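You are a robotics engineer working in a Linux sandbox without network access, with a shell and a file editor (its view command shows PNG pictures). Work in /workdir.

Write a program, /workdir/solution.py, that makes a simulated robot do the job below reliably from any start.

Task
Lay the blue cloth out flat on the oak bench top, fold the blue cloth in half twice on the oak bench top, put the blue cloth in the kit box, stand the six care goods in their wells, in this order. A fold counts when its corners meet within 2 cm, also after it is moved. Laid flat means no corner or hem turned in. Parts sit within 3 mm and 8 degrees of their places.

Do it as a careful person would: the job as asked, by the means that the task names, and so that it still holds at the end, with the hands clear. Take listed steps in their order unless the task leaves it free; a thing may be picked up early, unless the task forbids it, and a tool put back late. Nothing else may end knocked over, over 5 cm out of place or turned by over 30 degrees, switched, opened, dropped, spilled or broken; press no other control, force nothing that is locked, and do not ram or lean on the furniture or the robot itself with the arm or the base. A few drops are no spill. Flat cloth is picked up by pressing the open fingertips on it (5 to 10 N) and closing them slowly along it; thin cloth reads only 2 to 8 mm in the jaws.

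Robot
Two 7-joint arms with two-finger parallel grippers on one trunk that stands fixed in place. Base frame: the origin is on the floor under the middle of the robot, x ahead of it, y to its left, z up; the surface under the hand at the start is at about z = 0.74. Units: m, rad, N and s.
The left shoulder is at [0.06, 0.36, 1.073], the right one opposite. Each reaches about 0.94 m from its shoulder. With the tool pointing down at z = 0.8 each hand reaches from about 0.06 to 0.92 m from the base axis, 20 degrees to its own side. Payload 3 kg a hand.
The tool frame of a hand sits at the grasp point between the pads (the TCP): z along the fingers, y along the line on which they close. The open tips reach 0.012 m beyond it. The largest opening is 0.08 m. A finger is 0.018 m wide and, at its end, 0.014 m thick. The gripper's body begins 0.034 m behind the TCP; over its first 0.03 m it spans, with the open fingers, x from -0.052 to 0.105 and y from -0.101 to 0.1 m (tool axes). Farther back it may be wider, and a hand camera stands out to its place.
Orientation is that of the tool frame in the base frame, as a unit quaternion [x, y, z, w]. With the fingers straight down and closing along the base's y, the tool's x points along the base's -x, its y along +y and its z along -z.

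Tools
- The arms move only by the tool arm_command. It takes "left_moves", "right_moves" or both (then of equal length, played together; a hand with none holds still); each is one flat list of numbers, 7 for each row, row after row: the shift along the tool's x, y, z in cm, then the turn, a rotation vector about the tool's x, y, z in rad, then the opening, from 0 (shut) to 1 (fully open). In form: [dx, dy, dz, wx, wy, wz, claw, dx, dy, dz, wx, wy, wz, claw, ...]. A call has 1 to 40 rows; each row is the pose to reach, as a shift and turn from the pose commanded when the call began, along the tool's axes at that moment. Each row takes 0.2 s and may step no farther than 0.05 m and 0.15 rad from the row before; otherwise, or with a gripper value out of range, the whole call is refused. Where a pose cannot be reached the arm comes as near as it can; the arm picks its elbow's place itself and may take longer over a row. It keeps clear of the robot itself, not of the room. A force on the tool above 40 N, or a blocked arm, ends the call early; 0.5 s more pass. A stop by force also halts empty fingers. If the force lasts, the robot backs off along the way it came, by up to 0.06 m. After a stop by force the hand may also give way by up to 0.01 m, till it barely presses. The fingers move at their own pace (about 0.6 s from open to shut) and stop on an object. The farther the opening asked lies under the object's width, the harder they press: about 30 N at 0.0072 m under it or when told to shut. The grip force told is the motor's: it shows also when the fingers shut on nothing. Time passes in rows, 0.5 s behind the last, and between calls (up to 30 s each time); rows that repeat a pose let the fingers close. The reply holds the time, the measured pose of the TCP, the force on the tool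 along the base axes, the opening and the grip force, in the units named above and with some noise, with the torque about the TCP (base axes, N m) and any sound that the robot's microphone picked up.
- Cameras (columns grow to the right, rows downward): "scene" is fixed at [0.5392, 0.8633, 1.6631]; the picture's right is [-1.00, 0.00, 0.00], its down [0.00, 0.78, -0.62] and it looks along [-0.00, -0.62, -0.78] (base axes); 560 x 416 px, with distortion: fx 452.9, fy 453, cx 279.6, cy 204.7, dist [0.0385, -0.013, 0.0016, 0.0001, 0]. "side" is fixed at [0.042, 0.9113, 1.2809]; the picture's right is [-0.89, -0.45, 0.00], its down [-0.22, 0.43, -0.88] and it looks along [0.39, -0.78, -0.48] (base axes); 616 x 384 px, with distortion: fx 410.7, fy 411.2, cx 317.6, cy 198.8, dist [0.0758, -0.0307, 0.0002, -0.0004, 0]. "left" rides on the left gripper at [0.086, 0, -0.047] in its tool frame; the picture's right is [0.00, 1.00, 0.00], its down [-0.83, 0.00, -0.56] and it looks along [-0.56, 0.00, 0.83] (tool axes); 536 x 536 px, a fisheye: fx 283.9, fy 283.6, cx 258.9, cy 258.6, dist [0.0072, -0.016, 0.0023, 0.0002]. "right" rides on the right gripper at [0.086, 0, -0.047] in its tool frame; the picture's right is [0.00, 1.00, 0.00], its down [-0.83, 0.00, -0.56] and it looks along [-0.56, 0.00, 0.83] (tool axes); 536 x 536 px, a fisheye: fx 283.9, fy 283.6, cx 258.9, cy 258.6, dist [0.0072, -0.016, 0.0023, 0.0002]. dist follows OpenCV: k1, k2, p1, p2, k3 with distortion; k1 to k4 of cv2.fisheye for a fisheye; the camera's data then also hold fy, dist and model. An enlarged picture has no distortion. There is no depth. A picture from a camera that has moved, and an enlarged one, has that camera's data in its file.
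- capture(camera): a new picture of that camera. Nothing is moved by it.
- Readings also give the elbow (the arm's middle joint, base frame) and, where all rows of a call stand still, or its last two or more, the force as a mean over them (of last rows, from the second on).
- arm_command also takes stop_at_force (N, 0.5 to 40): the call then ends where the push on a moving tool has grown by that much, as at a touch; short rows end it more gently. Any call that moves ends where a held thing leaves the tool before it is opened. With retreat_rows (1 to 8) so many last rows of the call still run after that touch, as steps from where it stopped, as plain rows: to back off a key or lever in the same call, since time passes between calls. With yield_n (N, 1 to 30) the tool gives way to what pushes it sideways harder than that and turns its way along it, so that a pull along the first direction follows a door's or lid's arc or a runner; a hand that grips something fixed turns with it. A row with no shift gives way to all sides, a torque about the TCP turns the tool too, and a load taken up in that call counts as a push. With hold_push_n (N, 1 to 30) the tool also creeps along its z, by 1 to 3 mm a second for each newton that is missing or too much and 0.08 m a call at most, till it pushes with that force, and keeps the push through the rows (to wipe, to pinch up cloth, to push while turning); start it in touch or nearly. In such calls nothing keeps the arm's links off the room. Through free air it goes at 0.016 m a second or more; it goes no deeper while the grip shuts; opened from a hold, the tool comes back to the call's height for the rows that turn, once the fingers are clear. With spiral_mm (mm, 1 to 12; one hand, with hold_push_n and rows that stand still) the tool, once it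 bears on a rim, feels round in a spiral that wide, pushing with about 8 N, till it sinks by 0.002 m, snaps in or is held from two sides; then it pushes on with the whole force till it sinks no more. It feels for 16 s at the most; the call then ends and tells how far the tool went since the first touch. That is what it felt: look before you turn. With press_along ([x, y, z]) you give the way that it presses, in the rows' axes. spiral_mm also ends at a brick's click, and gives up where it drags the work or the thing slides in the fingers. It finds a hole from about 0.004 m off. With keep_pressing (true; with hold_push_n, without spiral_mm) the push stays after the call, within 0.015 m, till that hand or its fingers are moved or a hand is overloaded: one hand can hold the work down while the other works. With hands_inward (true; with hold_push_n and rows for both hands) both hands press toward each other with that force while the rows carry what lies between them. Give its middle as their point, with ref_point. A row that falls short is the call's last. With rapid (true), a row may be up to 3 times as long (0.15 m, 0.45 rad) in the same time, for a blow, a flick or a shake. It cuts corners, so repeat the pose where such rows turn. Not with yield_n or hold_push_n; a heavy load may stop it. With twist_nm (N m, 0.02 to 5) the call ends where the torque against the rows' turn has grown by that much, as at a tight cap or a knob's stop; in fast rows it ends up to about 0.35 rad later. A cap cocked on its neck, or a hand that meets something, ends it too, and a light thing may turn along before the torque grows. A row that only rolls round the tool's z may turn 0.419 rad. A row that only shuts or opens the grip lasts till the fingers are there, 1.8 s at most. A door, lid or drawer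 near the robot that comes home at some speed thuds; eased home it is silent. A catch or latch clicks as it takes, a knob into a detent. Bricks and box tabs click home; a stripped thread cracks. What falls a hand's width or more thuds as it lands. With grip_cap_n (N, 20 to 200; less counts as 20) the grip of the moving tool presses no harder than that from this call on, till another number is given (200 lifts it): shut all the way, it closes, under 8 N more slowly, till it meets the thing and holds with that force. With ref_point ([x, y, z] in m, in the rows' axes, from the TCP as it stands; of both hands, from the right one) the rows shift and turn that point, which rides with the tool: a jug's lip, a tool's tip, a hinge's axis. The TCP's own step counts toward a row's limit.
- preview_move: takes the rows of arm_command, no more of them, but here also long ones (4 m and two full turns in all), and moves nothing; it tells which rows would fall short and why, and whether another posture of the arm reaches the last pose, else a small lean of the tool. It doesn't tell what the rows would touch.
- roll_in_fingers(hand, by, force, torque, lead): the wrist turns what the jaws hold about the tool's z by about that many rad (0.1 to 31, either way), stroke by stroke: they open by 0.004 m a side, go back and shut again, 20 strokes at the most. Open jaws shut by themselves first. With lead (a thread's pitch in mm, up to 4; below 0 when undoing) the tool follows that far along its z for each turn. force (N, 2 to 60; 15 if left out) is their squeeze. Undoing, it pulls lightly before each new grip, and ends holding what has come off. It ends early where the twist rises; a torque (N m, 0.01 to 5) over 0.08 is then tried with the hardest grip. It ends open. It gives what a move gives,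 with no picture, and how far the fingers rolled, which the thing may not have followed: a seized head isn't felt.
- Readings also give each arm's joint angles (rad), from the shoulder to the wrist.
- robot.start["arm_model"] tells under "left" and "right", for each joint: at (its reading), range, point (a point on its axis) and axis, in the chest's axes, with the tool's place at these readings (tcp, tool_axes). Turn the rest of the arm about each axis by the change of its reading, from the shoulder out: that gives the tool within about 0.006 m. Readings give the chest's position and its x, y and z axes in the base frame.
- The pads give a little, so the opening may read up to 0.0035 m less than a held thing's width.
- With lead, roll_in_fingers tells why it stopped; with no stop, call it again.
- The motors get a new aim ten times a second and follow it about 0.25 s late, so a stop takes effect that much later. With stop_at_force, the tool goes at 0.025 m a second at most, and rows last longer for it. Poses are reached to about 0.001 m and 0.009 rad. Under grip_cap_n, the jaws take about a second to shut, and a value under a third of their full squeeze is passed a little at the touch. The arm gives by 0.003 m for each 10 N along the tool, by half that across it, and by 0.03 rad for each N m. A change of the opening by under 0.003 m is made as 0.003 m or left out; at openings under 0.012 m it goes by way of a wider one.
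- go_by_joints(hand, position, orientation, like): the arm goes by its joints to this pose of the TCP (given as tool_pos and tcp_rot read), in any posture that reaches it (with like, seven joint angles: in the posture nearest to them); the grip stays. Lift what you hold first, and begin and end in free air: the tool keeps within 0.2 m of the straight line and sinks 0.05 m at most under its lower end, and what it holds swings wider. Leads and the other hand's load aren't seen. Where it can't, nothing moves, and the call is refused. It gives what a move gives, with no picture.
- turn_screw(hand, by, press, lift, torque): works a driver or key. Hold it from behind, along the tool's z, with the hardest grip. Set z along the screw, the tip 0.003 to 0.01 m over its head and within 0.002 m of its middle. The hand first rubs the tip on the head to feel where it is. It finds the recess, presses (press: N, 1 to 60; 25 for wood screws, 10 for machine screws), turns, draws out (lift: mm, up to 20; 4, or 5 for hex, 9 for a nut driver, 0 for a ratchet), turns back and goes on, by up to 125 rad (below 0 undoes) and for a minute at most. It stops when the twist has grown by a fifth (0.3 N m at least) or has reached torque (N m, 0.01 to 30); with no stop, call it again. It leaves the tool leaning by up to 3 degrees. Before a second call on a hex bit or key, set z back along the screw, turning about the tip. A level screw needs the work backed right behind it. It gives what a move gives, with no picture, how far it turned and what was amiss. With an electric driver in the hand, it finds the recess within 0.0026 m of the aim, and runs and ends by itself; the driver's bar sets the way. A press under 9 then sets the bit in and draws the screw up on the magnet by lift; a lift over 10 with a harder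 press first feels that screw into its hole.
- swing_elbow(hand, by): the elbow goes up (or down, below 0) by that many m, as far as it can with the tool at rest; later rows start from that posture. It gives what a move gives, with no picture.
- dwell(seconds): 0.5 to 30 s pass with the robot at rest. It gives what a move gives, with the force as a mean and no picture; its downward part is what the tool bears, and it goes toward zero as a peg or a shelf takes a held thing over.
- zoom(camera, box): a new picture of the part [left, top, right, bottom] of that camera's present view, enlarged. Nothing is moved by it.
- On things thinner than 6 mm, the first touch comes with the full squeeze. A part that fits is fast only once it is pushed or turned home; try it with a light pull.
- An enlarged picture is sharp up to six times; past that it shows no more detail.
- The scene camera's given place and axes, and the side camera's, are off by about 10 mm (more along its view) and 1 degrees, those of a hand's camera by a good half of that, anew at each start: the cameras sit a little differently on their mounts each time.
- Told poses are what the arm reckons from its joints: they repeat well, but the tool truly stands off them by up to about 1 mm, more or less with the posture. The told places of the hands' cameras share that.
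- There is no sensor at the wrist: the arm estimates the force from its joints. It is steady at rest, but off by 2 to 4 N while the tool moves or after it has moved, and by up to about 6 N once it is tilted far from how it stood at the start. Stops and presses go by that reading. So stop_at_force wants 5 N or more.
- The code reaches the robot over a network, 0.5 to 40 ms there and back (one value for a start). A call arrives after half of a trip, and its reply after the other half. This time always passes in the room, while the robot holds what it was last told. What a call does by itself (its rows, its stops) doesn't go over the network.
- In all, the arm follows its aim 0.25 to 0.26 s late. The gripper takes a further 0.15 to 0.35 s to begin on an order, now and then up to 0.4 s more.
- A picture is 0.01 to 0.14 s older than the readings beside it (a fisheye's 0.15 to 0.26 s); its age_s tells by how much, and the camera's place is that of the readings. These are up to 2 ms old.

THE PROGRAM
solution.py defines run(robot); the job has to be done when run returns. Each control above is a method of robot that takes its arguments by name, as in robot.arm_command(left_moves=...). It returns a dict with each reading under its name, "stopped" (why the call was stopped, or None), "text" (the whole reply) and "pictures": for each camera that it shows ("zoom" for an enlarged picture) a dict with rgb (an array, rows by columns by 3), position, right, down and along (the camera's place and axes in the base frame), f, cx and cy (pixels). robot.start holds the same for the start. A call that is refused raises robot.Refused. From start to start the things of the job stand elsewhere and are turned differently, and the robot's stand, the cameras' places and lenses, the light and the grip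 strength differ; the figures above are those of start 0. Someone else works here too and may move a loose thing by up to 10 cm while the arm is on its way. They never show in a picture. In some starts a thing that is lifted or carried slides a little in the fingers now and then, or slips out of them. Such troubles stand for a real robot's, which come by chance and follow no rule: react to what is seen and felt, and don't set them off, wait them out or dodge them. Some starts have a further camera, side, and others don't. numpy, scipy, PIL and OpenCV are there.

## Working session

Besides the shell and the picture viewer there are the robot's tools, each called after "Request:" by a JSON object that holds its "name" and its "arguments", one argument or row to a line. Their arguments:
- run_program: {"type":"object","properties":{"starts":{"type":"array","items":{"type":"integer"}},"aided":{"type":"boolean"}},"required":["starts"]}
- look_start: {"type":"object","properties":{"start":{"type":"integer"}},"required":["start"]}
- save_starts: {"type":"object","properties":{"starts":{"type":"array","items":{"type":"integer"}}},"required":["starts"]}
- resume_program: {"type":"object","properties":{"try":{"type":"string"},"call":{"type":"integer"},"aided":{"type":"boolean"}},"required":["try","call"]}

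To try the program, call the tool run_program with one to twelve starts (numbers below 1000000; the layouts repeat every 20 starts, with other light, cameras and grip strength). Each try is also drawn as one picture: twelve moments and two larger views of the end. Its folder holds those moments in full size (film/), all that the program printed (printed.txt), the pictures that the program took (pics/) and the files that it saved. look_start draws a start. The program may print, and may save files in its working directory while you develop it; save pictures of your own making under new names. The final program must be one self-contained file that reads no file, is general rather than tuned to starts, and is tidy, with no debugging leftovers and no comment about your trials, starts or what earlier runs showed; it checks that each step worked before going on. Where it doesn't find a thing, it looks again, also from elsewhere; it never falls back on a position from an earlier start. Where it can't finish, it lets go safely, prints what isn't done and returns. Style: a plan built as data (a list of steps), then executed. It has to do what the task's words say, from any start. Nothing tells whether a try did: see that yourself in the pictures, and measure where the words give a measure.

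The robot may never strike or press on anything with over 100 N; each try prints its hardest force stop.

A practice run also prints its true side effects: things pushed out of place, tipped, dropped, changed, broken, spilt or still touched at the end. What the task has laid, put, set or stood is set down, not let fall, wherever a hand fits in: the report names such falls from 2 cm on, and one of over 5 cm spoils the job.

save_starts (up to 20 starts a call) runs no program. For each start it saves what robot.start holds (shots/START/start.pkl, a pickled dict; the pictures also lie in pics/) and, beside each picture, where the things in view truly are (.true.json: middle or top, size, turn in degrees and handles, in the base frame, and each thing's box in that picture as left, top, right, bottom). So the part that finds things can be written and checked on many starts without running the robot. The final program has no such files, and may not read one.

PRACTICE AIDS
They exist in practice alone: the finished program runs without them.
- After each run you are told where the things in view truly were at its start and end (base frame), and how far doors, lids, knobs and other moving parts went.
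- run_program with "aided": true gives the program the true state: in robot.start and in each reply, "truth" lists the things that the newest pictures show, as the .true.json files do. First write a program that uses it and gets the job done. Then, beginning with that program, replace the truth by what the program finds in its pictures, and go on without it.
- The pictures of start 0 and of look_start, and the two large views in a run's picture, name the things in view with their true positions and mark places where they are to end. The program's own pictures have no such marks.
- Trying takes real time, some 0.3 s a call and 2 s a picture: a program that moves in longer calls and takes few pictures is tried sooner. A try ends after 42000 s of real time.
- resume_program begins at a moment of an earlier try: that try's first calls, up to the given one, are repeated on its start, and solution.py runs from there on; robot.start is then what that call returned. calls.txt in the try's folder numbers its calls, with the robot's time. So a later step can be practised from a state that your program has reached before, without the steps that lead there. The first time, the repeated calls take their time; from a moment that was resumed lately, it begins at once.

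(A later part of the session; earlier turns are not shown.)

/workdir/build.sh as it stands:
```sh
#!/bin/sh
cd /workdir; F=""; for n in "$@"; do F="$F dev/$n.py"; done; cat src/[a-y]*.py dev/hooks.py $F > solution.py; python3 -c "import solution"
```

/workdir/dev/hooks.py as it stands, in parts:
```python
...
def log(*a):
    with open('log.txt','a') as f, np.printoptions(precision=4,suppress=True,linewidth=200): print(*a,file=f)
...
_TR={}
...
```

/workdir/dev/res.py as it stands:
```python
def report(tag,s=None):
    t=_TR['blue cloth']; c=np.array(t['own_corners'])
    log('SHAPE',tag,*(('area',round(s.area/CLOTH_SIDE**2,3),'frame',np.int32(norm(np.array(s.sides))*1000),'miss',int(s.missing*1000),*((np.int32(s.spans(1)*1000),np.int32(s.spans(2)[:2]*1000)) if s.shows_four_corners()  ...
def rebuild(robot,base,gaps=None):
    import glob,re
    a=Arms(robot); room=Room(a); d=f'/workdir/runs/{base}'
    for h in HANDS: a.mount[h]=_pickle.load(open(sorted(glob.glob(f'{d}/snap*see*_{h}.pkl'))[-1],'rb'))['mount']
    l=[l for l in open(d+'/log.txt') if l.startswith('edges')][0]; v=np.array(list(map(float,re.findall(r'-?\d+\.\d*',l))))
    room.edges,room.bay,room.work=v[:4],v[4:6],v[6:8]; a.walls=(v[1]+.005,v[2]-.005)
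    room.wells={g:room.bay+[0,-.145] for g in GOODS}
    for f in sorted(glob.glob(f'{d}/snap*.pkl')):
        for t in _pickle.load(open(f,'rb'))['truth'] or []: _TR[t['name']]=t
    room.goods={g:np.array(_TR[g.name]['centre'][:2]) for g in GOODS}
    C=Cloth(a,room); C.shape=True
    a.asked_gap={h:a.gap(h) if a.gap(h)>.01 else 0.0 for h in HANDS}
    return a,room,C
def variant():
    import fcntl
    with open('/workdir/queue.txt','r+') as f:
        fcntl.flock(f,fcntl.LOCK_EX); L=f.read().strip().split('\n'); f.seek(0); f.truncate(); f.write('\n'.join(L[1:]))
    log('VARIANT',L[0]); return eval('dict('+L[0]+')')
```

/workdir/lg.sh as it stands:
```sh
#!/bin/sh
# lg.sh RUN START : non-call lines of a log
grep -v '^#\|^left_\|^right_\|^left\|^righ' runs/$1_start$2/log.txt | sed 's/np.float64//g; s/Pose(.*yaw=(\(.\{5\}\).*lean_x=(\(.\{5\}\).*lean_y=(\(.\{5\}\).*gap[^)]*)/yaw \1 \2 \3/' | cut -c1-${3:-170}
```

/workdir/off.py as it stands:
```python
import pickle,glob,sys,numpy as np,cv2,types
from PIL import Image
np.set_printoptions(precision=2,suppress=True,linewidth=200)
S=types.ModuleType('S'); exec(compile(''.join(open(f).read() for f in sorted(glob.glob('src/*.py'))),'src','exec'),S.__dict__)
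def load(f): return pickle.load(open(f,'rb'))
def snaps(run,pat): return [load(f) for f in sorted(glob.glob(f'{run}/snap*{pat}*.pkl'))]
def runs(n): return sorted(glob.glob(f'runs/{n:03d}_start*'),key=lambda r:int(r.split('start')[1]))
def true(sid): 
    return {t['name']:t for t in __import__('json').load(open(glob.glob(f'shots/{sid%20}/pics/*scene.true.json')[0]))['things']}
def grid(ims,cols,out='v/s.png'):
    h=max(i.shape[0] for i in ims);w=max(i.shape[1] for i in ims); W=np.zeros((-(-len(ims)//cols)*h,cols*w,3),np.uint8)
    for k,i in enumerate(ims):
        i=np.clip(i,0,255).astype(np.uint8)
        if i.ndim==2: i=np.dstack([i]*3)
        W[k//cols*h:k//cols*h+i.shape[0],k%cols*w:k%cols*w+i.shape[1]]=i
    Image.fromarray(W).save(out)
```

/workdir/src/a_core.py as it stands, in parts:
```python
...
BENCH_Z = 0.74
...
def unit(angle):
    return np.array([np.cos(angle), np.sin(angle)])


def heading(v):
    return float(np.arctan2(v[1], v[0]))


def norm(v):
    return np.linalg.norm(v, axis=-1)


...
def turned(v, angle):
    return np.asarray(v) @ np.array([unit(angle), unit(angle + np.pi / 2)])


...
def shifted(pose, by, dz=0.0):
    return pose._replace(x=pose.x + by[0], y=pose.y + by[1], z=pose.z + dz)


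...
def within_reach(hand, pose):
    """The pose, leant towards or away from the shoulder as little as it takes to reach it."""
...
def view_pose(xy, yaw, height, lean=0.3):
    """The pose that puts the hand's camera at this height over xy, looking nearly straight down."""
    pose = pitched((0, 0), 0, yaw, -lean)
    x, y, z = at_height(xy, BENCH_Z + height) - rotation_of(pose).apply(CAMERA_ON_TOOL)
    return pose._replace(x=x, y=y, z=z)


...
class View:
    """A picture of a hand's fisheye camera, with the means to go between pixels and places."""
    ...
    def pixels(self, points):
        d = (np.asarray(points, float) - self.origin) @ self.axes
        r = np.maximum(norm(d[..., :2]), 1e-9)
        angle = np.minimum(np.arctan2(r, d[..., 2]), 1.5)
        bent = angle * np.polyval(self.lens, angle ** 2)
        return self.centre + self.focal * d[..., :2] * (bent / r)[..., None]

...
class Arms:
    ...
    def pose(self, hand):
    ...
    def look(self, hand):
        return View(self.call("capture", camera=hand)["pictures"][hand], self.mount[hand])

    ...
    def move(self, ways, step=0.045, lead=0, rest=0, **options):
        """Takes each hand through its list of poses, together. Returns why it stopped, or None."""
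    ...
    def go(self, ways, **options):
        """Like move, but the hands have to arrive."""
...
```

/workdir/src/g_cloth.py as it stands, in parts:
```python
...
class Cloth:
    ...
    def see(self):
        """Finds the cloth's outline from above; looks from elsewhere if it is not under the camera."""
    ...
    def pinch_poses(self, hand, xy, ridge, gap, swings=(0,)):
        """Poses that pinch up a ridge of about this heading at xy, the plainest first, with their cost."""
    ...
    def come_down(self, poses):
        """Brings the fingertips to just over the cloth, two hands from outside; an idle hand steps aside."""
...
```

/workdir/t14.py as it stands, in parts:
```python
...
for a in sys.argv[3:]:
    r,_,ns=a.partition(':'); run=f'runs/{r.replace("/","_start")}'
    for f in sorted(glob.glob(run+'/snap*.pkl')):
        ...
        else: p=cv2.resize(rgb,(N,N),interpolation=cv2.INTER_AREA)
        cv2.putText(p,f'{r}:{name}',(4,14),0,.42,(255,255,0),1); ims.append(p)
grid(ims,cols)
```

View /workdir/v/s.png

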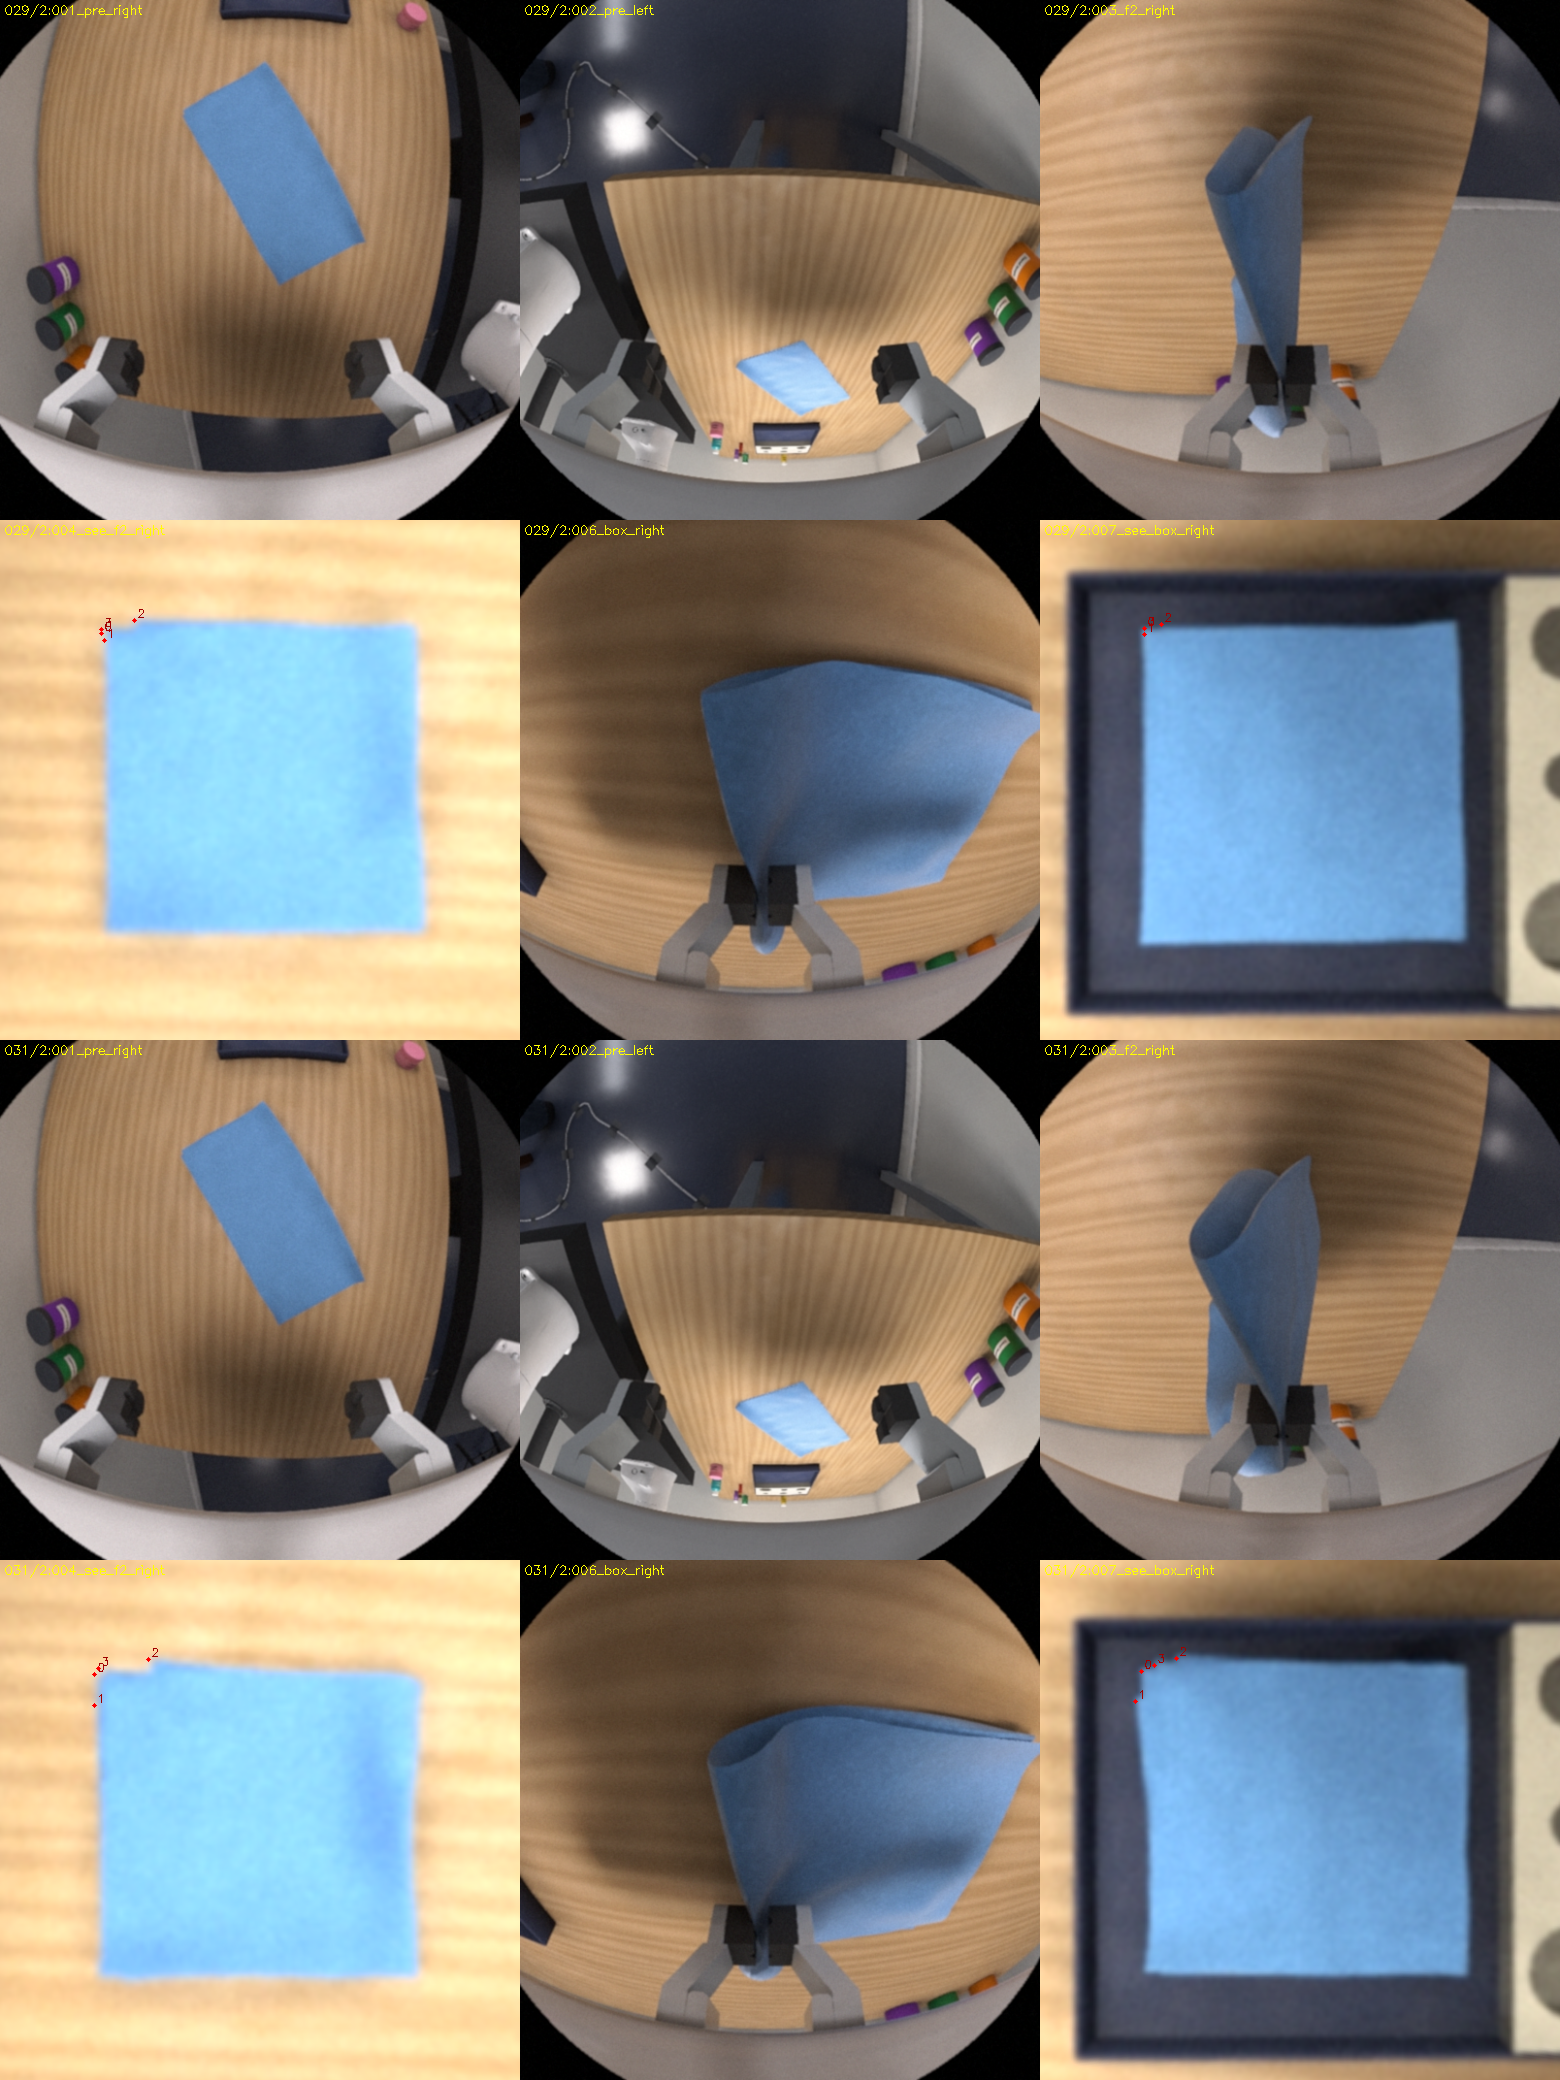

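```bash
cd /workdir && ./lg.sh 011 13 200 | grep -v '^  pair\|^aim' | head -50; ./lg.sh 011 0 200 | grep -v '^  pair\|^aim' | head -60; ls runs/011_start13 | grep see.*right; ls runs/011_start0 | grep see.*right
```

```text
edges [ 0.4395  1.1376 -0.6392  0.5594] bay [ 0.7037 -0.2185] work [0.627 0.08 ]
SHAPE 0 area 0.274 frame [185 199] miss 61 | open 0.29 top 0.793 [ 81  87 197 152 150 123]
TOW
pinched {'left': 0.0066}
SHAPE 1 area 0.283 frame [181 184] miss 64 | open 0.29 top 0.796 [ 93  85 165  75 176  86]
R2 [array([ 0.6105,  0.1755,  0.758 , -1.6925, -0.    , -0.    ,  0.044 ]), array([0.5855, 0.0119, 0.758 , 0.6921, 0.    , 0.    , 0.044 ])]
pinched {'left': 0.0022, 'right': 0.0022}
stretched 0.348 [ 3.4 -0.3  2.3] [-1.7  2.5 -0.2] [0.0022, 0.0022]
SHAPE 2 area 0.451 frame [203 354] miss 132 | open 0.46 top 0.765 [252 173 243 281 329  75]
R2 [array([ 0.4958,  0.2757,  0.758 , -1.0708,  0.    , -0.    ,  0.044 ]), array([ 0.6545,  0.1174,  0.758 , -0.0251,  0.    , -0.    ,  0.044 ])]
pinched {'left': 0.0022, 'right': 0.0017}
stretched 0.22 [ 0.2 -2.9  0. ] [-0.9  4.5  0.6] [0.0023, 0.0017]
SHAPE 3 area 0.87 frame [281 282] miss 20 | open 0.88 top 0.767 [262 263 266 236 376 349]
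R2 [array([ 0.5441,  0.2136,  0.758 , -0.9538,  0.    , -0.    ,  0.044 ]), array([ 0.5101, -0.0222,  0.758 ,  0.7295,  0.    ,  0.    ,  0.044 ])]
pinched {'left': 0.0017, 'right': 0.0022}
stretched 0.225 [ 2.8 -1.7  0.5] [-1.5  5.8 -0.5] [0.0017, 0.0022]
SHAPE 4 area 0.943 frame [283 285] miss 15 | open 0.96 top 0.757 [281 276 266 267 395 374]
R2 [array([ 0.4981,  0.2145,  0.758 , -0.7406,  0.    , -0.    ,  0.044 ]), array([ 0.509 , -0.0229,  0.758 ,  0.7671,  0.    ,  0.    ,  0.044 ])]
pinched {'left': 0.002, 'right': 0.0022}
stretched 0.22 [ 3.6 -1.4  1.1] [-3.6  5.7 -0.7] [0.002, 0.0022]
SHAPE 5 area 0.912 frame [282 282] miss 12 | open 0.92 top 0.759 [273 266 268 271 398 364]
R2 [array([ 0.7382,  0.2041,  0.758 , -2.3939, -0.    , -0.    ,  0.044 ]), array([ 0.7316, -0.037 ,  0.758 ,  2.2355, -0.    ,  0.    ,  0.044 ])]
pinched {'left': 0.0022, 'right': 0.0018}
stretched 0.225 [ 1.2 -2.6 -0.3] [-2.   3.9  0.6] [0.0022, 0.0018]
SHAPE 6 area 0.927 frame [281 283] miss 14 | open 0.93 top 0.759 [278 277 271 259 395 371]
R2 [array([ 0.5099,  0.1841,  0.758 , -0.7515,  0.    , -0.    ,  0.044 ]), array([ 0.5232, -0.0509,  0.758 ,  0.8516,  0.    ,  0.    ,  0.044 ])]
pinched {'left': 0.0019, 'right': 0.0022}
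stretched 0.22 [ 3.5 -2.8 -0.2] [-2.1  3.8 -1. ] [0.002, 0.0022]
SHAPE 7 area 0.786 frame [277 277] miss 58 | open 0.79 top 0.764 [274 271 209 257 389 319]
R2 [array([ 0.5131,  0.194 ,  0.758 , -0.7496,  0.    , -0.    ,  0.044 ]), array([ 0.5111, -0.0282,  0.758 ,  0.7931,  0.    ,  0.    ,  0.044 ])]
pinched {'left': 0.0022, 'right': 0.0022}
stretched 0.218 [ 4.4 -2.9  0.5] [-1.2  4.5  0.5] [0.0022, 0.0022]
SHAPE 8 area 0.721 frame [261 269] miss 34 | open 0.72 top 0.777 [217 260 233 242 341 331]
R2 [array([ 0.4977,  0.194 ,  0.758 , -0.8634,  0.    , -0.    ,  0.044 ]), array([ 0.507 , -0.0202,  0.758 ,  0.9249,  0.    ,  0.    ,  0.044 ])]
pinched {'left': 0.0023, 'right': 0.0022}
stretched 0.211 [ 2.3 -2.2 -1.1] [-1.7  4.9  1. ] [0.0023, 0.0022]
SHAPE 9 area 0.733 frame [265 269] miss 25 | open 0.74 top 0.768 [236 248 243 261 364 333]
edges [ 0.3392  1.0411 -0.6405  0.5617] bay [ 0.6042 -0.2178] work [0.5275 0.08  ]
SHAPE 0 area 0.235 frame [164 175] miss 55 | open 0.24 top 0.799 [ 94  49 164 135 115 114]
TOW
pinched {'left': 0.0025}
SHAPE 1 area 0.216 frame [160 171] miss 71 | open 0.22 top 0.798 [ 84  77 162  89 153  89]
R2 [array([ 0.4801,  0.1476,  0.758 , -1.5052,  0.    , -0.    ,  0.044 ]), array([ 0.5588,  0.0108,  0.758 ,  2.0464, -0.    ,  0.    ,  0.044 ])]
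pinched {'left': 0.0028, 'right': 0.0022}
stretched 0.292 [-0.2 -3.7  0. ] [-1.1  3.8  0.3] [0.0028, 0.0022]
SHAPE 2 area 0.416 frame [247 275] miss 176 | open 0.43 top 0.771 [177 168 247 272 275 116]
R2 [array([ 0.4136,  0.2415,  0.758 , -0.3713,  0.    , -0.    ,  0.044 ]), array([ 0.5624,  0.0715,  0.758 ,  2.9843, -0.    ,  0.    ,  0.044 ])]
pinched {'left': 0.0017, 'right': 0.002}
stretched 0.227 [-0.3 -4.1 -1.1] [-0.6  4.6  1.3] [0.0017, 0.0017]
SHAPE 3 area 0.894 frame [281 283] miss 30 | open 0.89 top 0.77 [232 262 282 267 378 358]
R2 [array([ 0.4225,  0.1895,  0.758 , -0.8451,  0.    , -0.    ,  0.044 ]), array([ 0.4074, -0.0425,  0.758 ,  0.7988,  0.    ,  0.    ,  0.044 ])]
pinched {'left': 0.0017, 'right': 0.0022}
stretched 0.223 [-1.4 -2.2 -0.4] [-1.7  2.3 -0.3] [0.0017, 0.0022]
SHAPE 4 area 0.964 frame [287 290] miss 29 | open 0.96 top 0.758 [273 279 259 245 399 344]
R2 [array([ 0.3963,  0.2022,  0.758 , -0.7142,  0.    , -0.    ,  0.044 ]), array([ 0.4024, -0.041 ,  0.758 ,  0.8437,  0.    ,  0.    ,  0.044 ])]
pinched {'left': 0.002, 'right': 0.0022}
stretched 0.227 [-0.7 -2.  -0.6] [-0.5  3.7 -0.8] [0.002, 0.0022]
SHAPE 5 area 0.972 frame [287 289] miss 20 | open 0.96 top 0.754 [274 282 269 260 399 367]
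R2 [array([ 0.3996,  0.1972,  0.758 , -0.7285,  0.    , -0.    ,  0.044 ]), array([ 0.3996, -0.0487,  0.758 ,  0.7473,  0.    ,  0.    ,  0.044 ])]
pinched {'left': 0.002, 'right': 0.0022}
stretched 0.226 [-0.2 -2.1 -0.3] [ 0.9  2.1 -0.2] [0.002, 0.0022]
SHAPE 6 area 0.94 frame [285 288] miss 18 | open 0.93 top 0.755 [276 270 265 267 396 365]
R2 [array([ 0.4009,  0.2029,  0.758 , -0.7737,  0.    , -0.    ,  0.044 ]), array([ 0.4128, -0.0285,  0.758 ,  0.7741,  0.    ,  0.    ,  0.044 ])]
pinched {'left': 0.0022, 'right': 0.0022}
stretched 0.224 [-1.  -2.  -1.1] [-1.2  2.3 -1. ] [0.0022, 0.0022]
SHAPE 7 area 0.919 frame [282 286] miss 18 | open 0.91 top 0.758 [275 267 259 266 392 362]
R2 [array([ 0.4009,  0.2029,  0.758 , -0.7803,  0.    , -0.    ,  0.044 ]), array([ 0.4084, -0.0272,  0.758 ,  0.7376,  0.    ,  0.    ,  0.044 ])]
pinched {'left': 0.0022, 'right': 0.0022}
stretched 0.214 [-1.7 -2.4  0.3] [1.1 1.5 0.2] [0.0022, 0.0022]
SHAPE 8 area 0.905 frame [284 288] miss 21 | open 0.9 top 0.761 [276 264 256 269 393 359]
R2 [array([ 0.3996,  0.2028,  0.758 , -0.7517,  0.    , -0.    ,  0.044 ]), array([ 0.4056, -0.0243,  0.758 ,  0.7602,  0.    ,  0.    ,  0.044 ])]
pinched {'left': 0.0022, 'right': 0.0022}
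stretched 0.213 [-2.5 -2.1  0.9] [-1.6  1.2 -0.1] [0.0022, 0.0022]
SHAPE 9 area 0.85 frame [281 286] miss 28 | open 0.85 top 0.762 [266 247 259 267 391 342]
snap018_see0_right.pkl
snap019_see1_right.pkl
snap021_see2_right.pkl
snap023_see3_right.pkl
snap025_see4_right.pkl
snap027_see5_right.pkl
snap029_see6_right.pkl
snap031_see7_right.pkl
snap033_see8_right.pkl
snap035_see9_right.pkl
snap022_see0_right.pkl
snap024_see0_right.pkl
snap025_see1_right.pkl
snap027_see2_right.pkl
snap029_see3_right.pkl
snap031_see4_right.pkl
snap033_see5_right.pkl
snap035_see6_right.pkl
snap037_see7_right.pkl
snap039_see8_right.pkl
snap041_see9_right.pkl
```

```bash
cd /workdir && python3 t14.py 4 400 011/13:23,25,27,29 011/0:29,31,33,35; grep -h 'snap0\(2[3579]\|3[1357]\) ' runs/011_start13/log.txt runs/011_start0/log.txt | cut -c1-190
```

```text
(no output)
```

View /workdir/v/s.png

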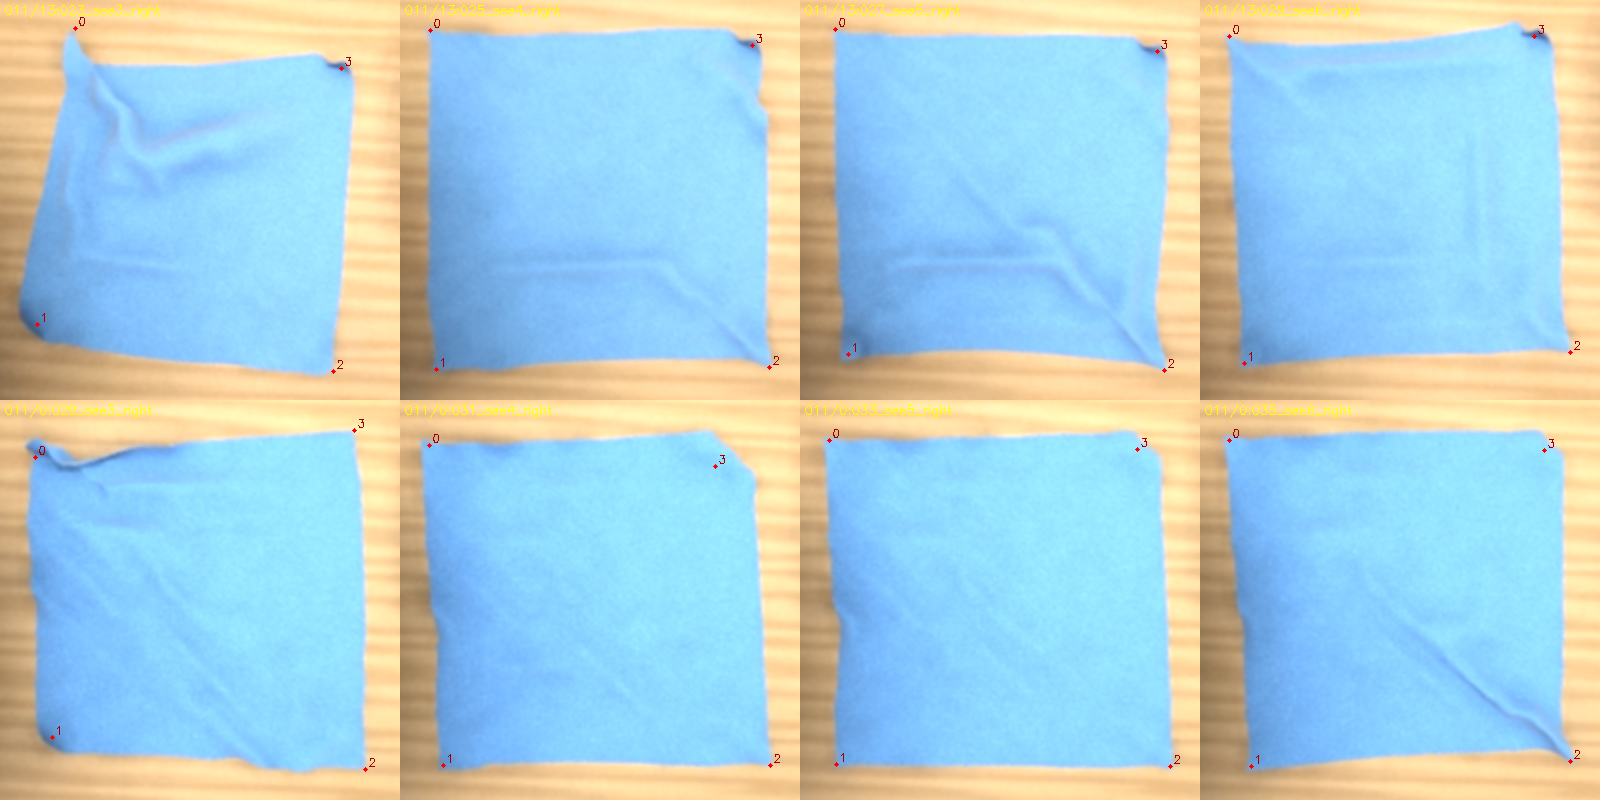

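```bash
cd /workdir && cat > dev/e12.py <<'EOF'
def run(robot):
    V=variant(); a,room,C=rebuild(robot,V['base'])
    TAG[0]='see'; s=C.see(); report('pre',s)
    c=np.array(_TR['blue cloth']['own_corners']); mid=c[:,:2].mean(0); k=3
    frame=s.centre+np.array([i*s.sides[0]+j*s.sides[1] for i in(-.5,.5) for j in(-.5,.5)]); tip=frame[np.argmin(norm(frame-c[k,:2]))]
    out=unit(heading(tip-s.centre)); h='right' if tip[1]<room.work[1] else 'left'
    def show(tag):
        TAG[0]='see_'+tag; a.go({h:[shifted(a.pose(h),(0,0),.03)]})
        a.go({h:[within_reach(h,view_pose(tip-out*.02,a.pose(h).yaw,.13,.3))]},rest=1); a.look(h)
        q=np.array(_TR['blue cloth']['own_corners'])[k]; log(tag,'tip out/side/z',np.round(1000*np.r_[turned(q[:2]-tip,-heading(out)),q[2]-BENCH_Z]),_TR['blue cloth']['lies_open'])
    for op in V['ops']:
        if op[0]=='iron':
            _,inset,g,F=op; pose=C.pinch_poses(h,tip-out*inset,heading(out)+np.pi/2,0.)[0][1]; C.come_down({h:pose})
            a.move({h:[shifted(pose,out*g/2*t)._replace(gap=g*t) for t in np.linspace(0,1,9)]},lead=3,rest=3,hold_push_n=F); show('iron')
        if op[0]=='drag':
            _,inset,d,F=op; pose=C.pinch_poses(h,tip-out*inset,heading(out),0.)[0][1]; C.come_down({h:pose})
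            a.move({h:[shifted(pose,-out*d*t) for t in np.linspace(0,1,9)]},lead=4,rest=1,hold_push_n=F); show('drag')
    TAG[0]='see'; s=C.see(); report('post',s)
EOF
./build.sh res fold e12; cat > queue.txt <<'EOF'
base='011_start13',ops=[('iron',.05,.06,4),('iron',.045,.06,8)]
base='011_start0',ops=[('drag',.02,.025,3),('iron',.07,.06,4)]
EOF
```

```text
(no output)
```

Request:
{"name": "resume_program", "arguments": {
  "try": "011_start13",
  "call": 83,
  "aided": true
}}

```text
start 13: the program ran to its end; ended at 179 s after 18 calls; force stops 1, the hardest at 40 N; side effects: none; picture: runs/032_start13/film.png
truly, at the start (base frame, m): blue cloth middle [0.685, 0.319, 0.758], its own corners [[0.607, 0.379, 0.76], [0.66, 0.32, 0.741], [0.645, 0.234, 0.742], [0.757, 0.397, 0.742]], 29% lying open; oak bench top top [0.79, -0.04, 0.74], turned -90.0 degrees; kit box top [0.7, -0.218, 0.744], turned -90.0 degrees; teal wash bottle middle [0.534, -0.465, 0.775], turned 65.0 degrees; yellow wax stick middle [0.46, -0.355, 0.768], turned 57.0 degrees; pink polish jar middle [0.53, -0.217, 0.761], turned 150.0 degrees; red dusting brush middle [0.492, -0.405, 0.768], turned -17.0 degrees; green silk reel middle [0.546, -0.378, 0.763], turned -158.0 degrees; purple pearl vial middle [0.55, -0.116, 0.765], turned -31.0 degrees; navy kit box middle [0.7, -0.27, 0.753], turned -90.0 degrees
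truly, at the end (base frame, m): blue cloth middle [0.665, 0.055, 0.742], its own corners [[0.804, 0.197, 0.748], [0.522, 0.191, 0.749], [0.527, -0.088, 0.746], [0.798, -0.071, 0.759]], 96% lying open; oak bench top top [0.79, -0.04, 0.74], turned -90.0 degrees; kit box top [0.7, -0.218, 0.744], turned -90.0 degrees; teal wash bottle middle [0.534, -0.465, 0.775], turned 65.0 degrees; yellow wax stick middle [0.46, -0.355, 0.768], turned 57.0 degrees; pink polish jar middle [0.53, -0.217, 0.761], turned 150.0 degrees; red dusting brush middle [0.492, -0.405, 0.768], turned -17.0 degrees; green silk reel middle [0.546, -0.378, 0.763], turned -158.0 degrees; purple pearl vial middle [0.649, -0.49, 0.765], turned -48.0 degrees
```

Request:
{"name": "resume_program", "arguments": {
  "try": "011_start0",
  "call": 102,
  "aided": true
}}

```text
start 0: the program ran to its end; ended at 212 s after 18 calls; force stops 0; side effects: none; picture: runs/033_start0/film.png
truly, at the start (base frame, m): blue cloth middle [0.616, 0.327, 0.76], its own corners [[0.531, 0.369, 0.746], [0.606, 0.312, 0.741], [0.586, 0.267, 0.743], [0.659, 0.414, 0.741]], 24% lying open; oak bench top top [0.69, -0.04, 0.74], turned -90.0 degrees; kit box top [0.6, -0.218, 0.744], turned -90.0 degrees; teal wash bottle middle [0.465, -0.134, 0.775], turned -50.0 degrees; yellow wax stick middle [0.522, -0.01, 0.768], turned 143.0 degrees; pink polish jar middle [0.406, -0.254, 0.761], turned -122.0 degrees; red dusting brush middle [0.379, -0.425, 0.768], turned 6.0 degrees; green silk reel middle [0.481, -0.507, 0.763], turned 149.0 degrees; purple pearl vial middle [0.374, -0.196, 0.765], turned 101.0 degrees; navy kit box middle [0.6, -0.27, 0.753], turned -90.0 degrees; purple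 seed bead jar middle [0.975, 0.28, 0.782], turned -81.0 degrees
truly, at the end (base frame, m): blue cloth middle [0.554, 0.055, 0.742], its own corners [[0.687, 0.2, 0.759], [0.412, 0.185, 0.752], [0.417, -0.093, 0.746], [0.672, -0.044, 0.741]], 96% lying open; oak bench top top [0.69, -0.04, 0.74], turned -90.0 degrees; kit box top [0.6, -0.218, 0.744], turned -90.0 degrees; teal wash bottle middle [0.768, -0.371, 0.775], turned -79.0 degrees; yellow wax stick middle [0.607, -0.491, 0.768], turned 92.0 degrees; pink polish jar middle [0.406, -0.254, 0.761], turned -122.0 degrees; red dusting brush middle [0.379, -0.425, 0.768], turned 6.0 degrees; green silk reel middle [0.481, -0.507, 0.763], turned 149.0 degrees; purple pearl vial middle [0.374, -0.196, 0.765], turned 101.0 degrees
```

```bash
cd /workdir && ./lg.sh 032 13 220; ./lg.sh 033 0 220; cat > t15.py <<'EOF'
from off import *
# t15.py cols size run/start[:n,n] ... : raw pictures, plus true corners
cols=int(sys.argv[1]); N=int(sys.argv[2]); ims=[]
for a in sys.argv[3:]:
    r,_,ns=a.partition(':'); run=f'runs/{r.replace("/","_start")}'
    for f in sorted(glob.glob(run+'/snap*.pkl')):
        name=f.split('/')[-1][4:-4]; n=int(name[:3])
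        if ns and str(n) not in ns.split(','): continue
        d=load(f); p=np.ascontiguousarray(d['pic']['rgb']).copy()
        if d['cloth'] and d['mount'] is not None:
            v=S.View(d['pic'],d['mount'])
            for u in v.pixels(np.array(d['cloth']['own_corners'])): cv2.circle(p,(int(u[0]),int(u[1])),2,(255,0,0),-1)
        p=cv2.resize(p,(N,N),interpolation=cv2.INTER_AREA); cv2.putText(p,f'{r}:{name}',(4,14),0,.42,(255,255,0),1); ims.append(p)
grid(ims,cols)
EOF
python3 t15.py 4 400 032/13:1,3,4,5 033/0:1,3,4,5
```

```text
VARIANT base='011_start13',ops=[('iron',.05,.06,4),('iron',.045,.06,8)]
SHAPE pre area 0.942 frame [283 284] miss 14 | open 0.96 top 0.757 [281 276 266 267 395 374] [[143, 138], [-138, 133], [-136, -143], [130, -129]]
iron tip out/side/z [36.  4. 17.] 0.96
iron tip out/side/z [43.  6. 19.] 0.96
SHAPE post area 0.957 frame [284 287] miss 9 | open 0.96 top 0.759 [282 279 271 268 397 380] [[141, 140], [-141, 134], [-136, -145], [135, -128]]
VARIANT base='011_start0',ops=[('drag',.02,.025,3),('iron',.07,.06,4)]
SHAPE pre area 0.962 frame [287 290] miss 29 | open 0.96 top 0.758 [273 279 259 245 399 344] [[141, 137], [-132, 125], [-132, -154], [123, -107]]
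drag tip out/side/z [-53.  11.   1.] 0.95
iron tip out/side/z [-5.  9.  1.] 0.96
SHAPE post area 0.973 frame [287 291] miss 30 | open 0.96 top 0.759 [275 278 259 245 398 346] [[140, 138], [-135, 123], [-130, -155], [125, -106]]
```

View /workdir/v/s.png

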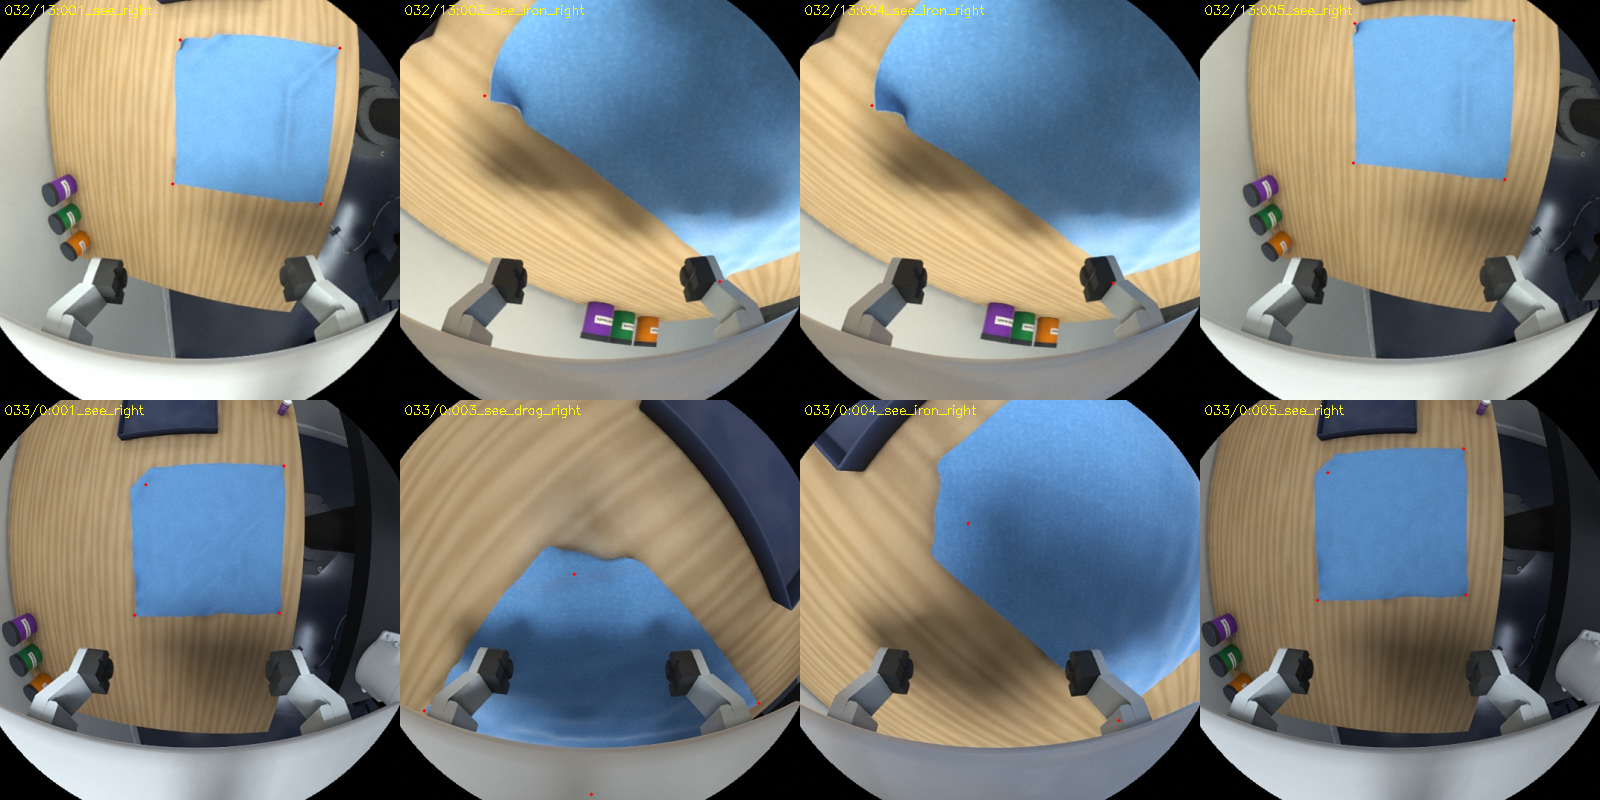

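```bash
cd /workdir; grep '^#' runs/032_start13/log.txt | cut -c1-260; grep '^#' runs/033_start0/log.txt | cut -c1-230 | sed -n 4,14p
```

```text
#1  n=4  real=894 clk=156.4 L=[0.5471, 0.5203, 0.98, -1.5708, 0.0014, 0.0014] F=[0.3, 0.7, -1.7] o=0.08 g=0.2 R=[0.6262, 0.1571, 1.0403, 1.5751, 0.296, -0.1785] F=[-2.5, 0.3, 0.4] o=0.0798 g=0.1
#2 snap1 right see ([[0.761, 0.236, 0.748], [0.48, 0.231, 0.749], [0.482, -0.045, 0.749], [0.748, -0.031, 0.757]], 0.96, 0.757)
#3 snap2 left see ([[0.761, 0.236, 0.748], [0.48, 0.231, 0.749], [0.482, -0.045, 0.749], [0.748, -0.031, 0.757]], 0.96, 0.757)
#4  n=13  real=903 clk=159.8 L=[0.5471, 0.5198, 0.9803, -1.5708, 0.0014, 0.0014] F=[1.4, 0.8, -1.2] o=0.08 g=0.0 R=[0.7273, -0.0099, 0.7696, 0.7859, -0.0026, 0.0011] F=[-1.3, -0.6, -0.5] o=0.0 g=30.1
#5  n=1  real=907 clk=160.7 R=[0.7263, -0.0097, 0.7583, 0.7859, 0.0015, -0.0037] F=[-0.7, 0.4, -0.9] o=0.0 g=29.1
#6  n=15 {'hold_push_n': 4} real=928 clk=164.2 R=[0.749, -0.0303, 0.7535, 0.7859, 0.0, 0.0] F=[-2.0, 0.8, 3.6] o=0.06 g=0.1
#7  n=1  real=933 clk=164.9 R=[0.749, -0.0317, 0.7802, 0.7859, -0.0045, 0.0003] F=[-1.4, -0.2, 0.4] o=0.0601 g=0.0
#8  n=4  real=935 clk=166.2 R=[0.7972, 0.0188, 0.8007, 0.7866, 0.3224, 0.062] F=[-1.7, 1.7, 0.6] o=0.08 g=0.1
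#9 snap3 right see_iron ([[0.796, 0.203, 0.748], [0.515, 0.198, 0.749], [0.518, -0.08, 0.746], [0.791, -0.067, 0.757]], 0.96, 0.757)
#10  n=11  real=942 clk=169.0 L=[0.5468, 0.5196, 0.9796, -1.5708, 0.0014, 0.0014] F=[1.9, 0.2, 0.0] o=0.08 g=0.1 R=[0.7313, -0.0132, 0.7706, 0.7885, 0.0018, 0.0008] F=[-1.7, 1.1, 1.3] o=0.0 g=29.4
#11  n=2  real=944 clk=169.9 R=[0.7308, -0.0135, 0.7576, 0.7885, 0.0018, 0.0008] F=[-1.5, 0.8, -0.1] o=0.0 g=29.8
#12  n=15 {'hold_push_n': 8} real=963 clk=173.4 R=[0.7523, -0.0313, 0.7531, 0.7904, 0.0018, 0.0008] F=[-1.8, 3.1, 9.2] o=0.0599 g=0.2
#13  n=1  real=967 clk=174.3 R=[0.7517, -0.0338, 0.7782, 0.7904, 0.0015, -0.0037] F=[-0.3, 1.0, 0.1] o=0.0602 g=0.1
#14  n=4  real=969 clk=175.6 R=[0.7977, 0.0173, 0.7996, 0.7885, 0.3212, 0.0596] F=[-0.8, 1.7, -0.8] o=0.08 g=0.0
#15 snap4 right see_iron ([[0.804, 0.197, 0.748], [0.522, 0.191, 0.749], [0.527, -0.088, 0.746], [0.798, -0.071, 0.759]], 0.96, 0.759)
#16  n=12  real=975 clk=178.6 L=[0.5472, 0.5198, 0.9803, -1.5708, -0.0028, -0.0057] F=[-0.3, -0.7, 0.5] o=0.08 g=0.0 R=[0.627, 0.1559, 1.0412, 1.5722, 0.2972, -0.1803] F=[-1.3, -0.4, -0.9] o=0.08 g=0.0
#17 snap5 right see ([[0.804, 0.197, 0.748], [0.522, 0.191, 0.749], [0.527, -0.088, 0.746], [0.798, -0.071, 0.759]], 0.96, 0.759)
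#18 snap6 left see ([[0.804, 0.197, 0.748], [0.522, 0.191, 0.749], [0.527, -0.088, 0.746], [0.798, -0.071, 0.759]], 0.96, 0.759)
#4  n=13  real=1000 clk=190.6 L=[0.4474, 0.5197, 0.98, -1.5651, -0.0057, -0.0] F=[-1.1, -0.4, -0.2] o=0.0795 g=0.0 R=[0.6539, -0.0401, 0.7708, 2.3899, -0.0045, -0.0004] F=[-1.3, 0.6, 0.3] o=0.0 g=22.9
#5  n=2  real=1004 clk=191.4 R=[0.6546, -0.0402, 0.7576, 2.3899, 0.0019, -0.0007] F=[0.7, -0.7, -0.4] o=0.0 g=23.3
#6  n=14 {'hold_push_n': 3} real=1027 clk=194.8 R=[0.6374, -0.0232, 0.7526, 2.3836, 0.0037, -0.0015] F=[0.9, -3.9, 5.8] o=0.0 g=23.6
#7  n=1  real=1033 clk=195.5 R=[0.6362, -0.0222, 0.78, 2.381, 0.0007, 0.0019] F=[-1.2, 0.3, -0.1] o=0.0 g=23.3
#8  n=4  real=1043 clk=197.5 R=[0.6048, 0.0061, 0.7994, 2.3836, 0.2139, -0.2061] F=[0.8, -0.1, 1.4] o=0.0801 g=0.1
#9 snap3 right see_drag ([[0.655, 0.229, 0.758], [0.382, 0.217, 0.752], [0.382, -0.062, 0.746], [0.638, -0.01, 0.741]], 0.95, 0.758)
#10  n=21  real=1060 clk=202.3 L=[0.447, 0.5199, 0.9802, -1.5736, -0.0028, 0.0] F=[0.1, 1.4, -0.3] o=0.0795 g=0.0 R=[0.6184, -0.0059, 0.77, 0.8145, 0.0045, -0.0003] F=[-0.5, -1.1, 0.3] o=0.0 g=21.3
#11  n=2  real=1064 clk=203.2 R=[0.618, -0.0056, 0.7576, 0.8163, -0.0063, -0.0005] F=[-0.4, -0.1, 1.1] o=0.0 g=21.1
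#12  n=15 {'hold_push_n': 4} real=1091 clk=206.7 R=[0.64, -0.0265, 0.754, 0.819, 0.0061, -0.0039] F=[-1.7, 0.0, 3.8] o=0.0599 g=0.2
#13  n=1  real=1096 clk=207.6 R=[0.6399, -0.0265, 0.7834, 0.819, 0.0071, -0.0013] F=[-0.4, -0.3, 1.3] o=0.0602 g=0.0
#14  n=3  real=1099 clk=208.7 R=[0.7013, 0.009, 0.7989, 0.8169, -0.0786, -0.1409] F=[-1.3, -2.2, 0.2] o=0.0801 g=0.1
```

```bash
cd /workdir && python3 - <<'EOF'
from off import *
ims=[]
for f in ['runs/032_start13/snap003_see_iron_right.pkl','runs/032_start13/snap004_see_iron_right.pkl','runs/033_start0/snap003_see_drag_right.pkl','runs/033_start0/snap004_see_iron_right.pkl']:
    d=load(f); v=S.View(d['pic'],d['mount']); u=v.pixels(np.array(d['cloth']['own_corners'][3])).astype(int)
    p=np.pad(np.asarray(d['pic']['rgb']),((80,80),(80,80),(0,0)))[u[1]:u[1]+160,u[0]:u[0]+160]
    ims.append(cv2.resize(p,(400,400),interpolation=cv2.INTER_CUBIC))
grid(ims,4)
print({k:v for k,v in d['cloth'].items()})
EOF
```

```text
{'name': 'blue cloth', 'centre': [0.554, 0.055, 0.742], 'corners': [[0.699, -0.051, 0.741], [0.687, 0.2, 0.759], [0.412, 0.185, 0.752], [0.417, -0.093, 0.746]], 'top_z': 0.759, 'own_corners': [[0.687, 0.2, 0.759], [0.412, 0.185, 0.752], [0.417, -0.093, 0.746], [0.672, -0.044, 0.741]], 'lies_open': 0.96}
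```

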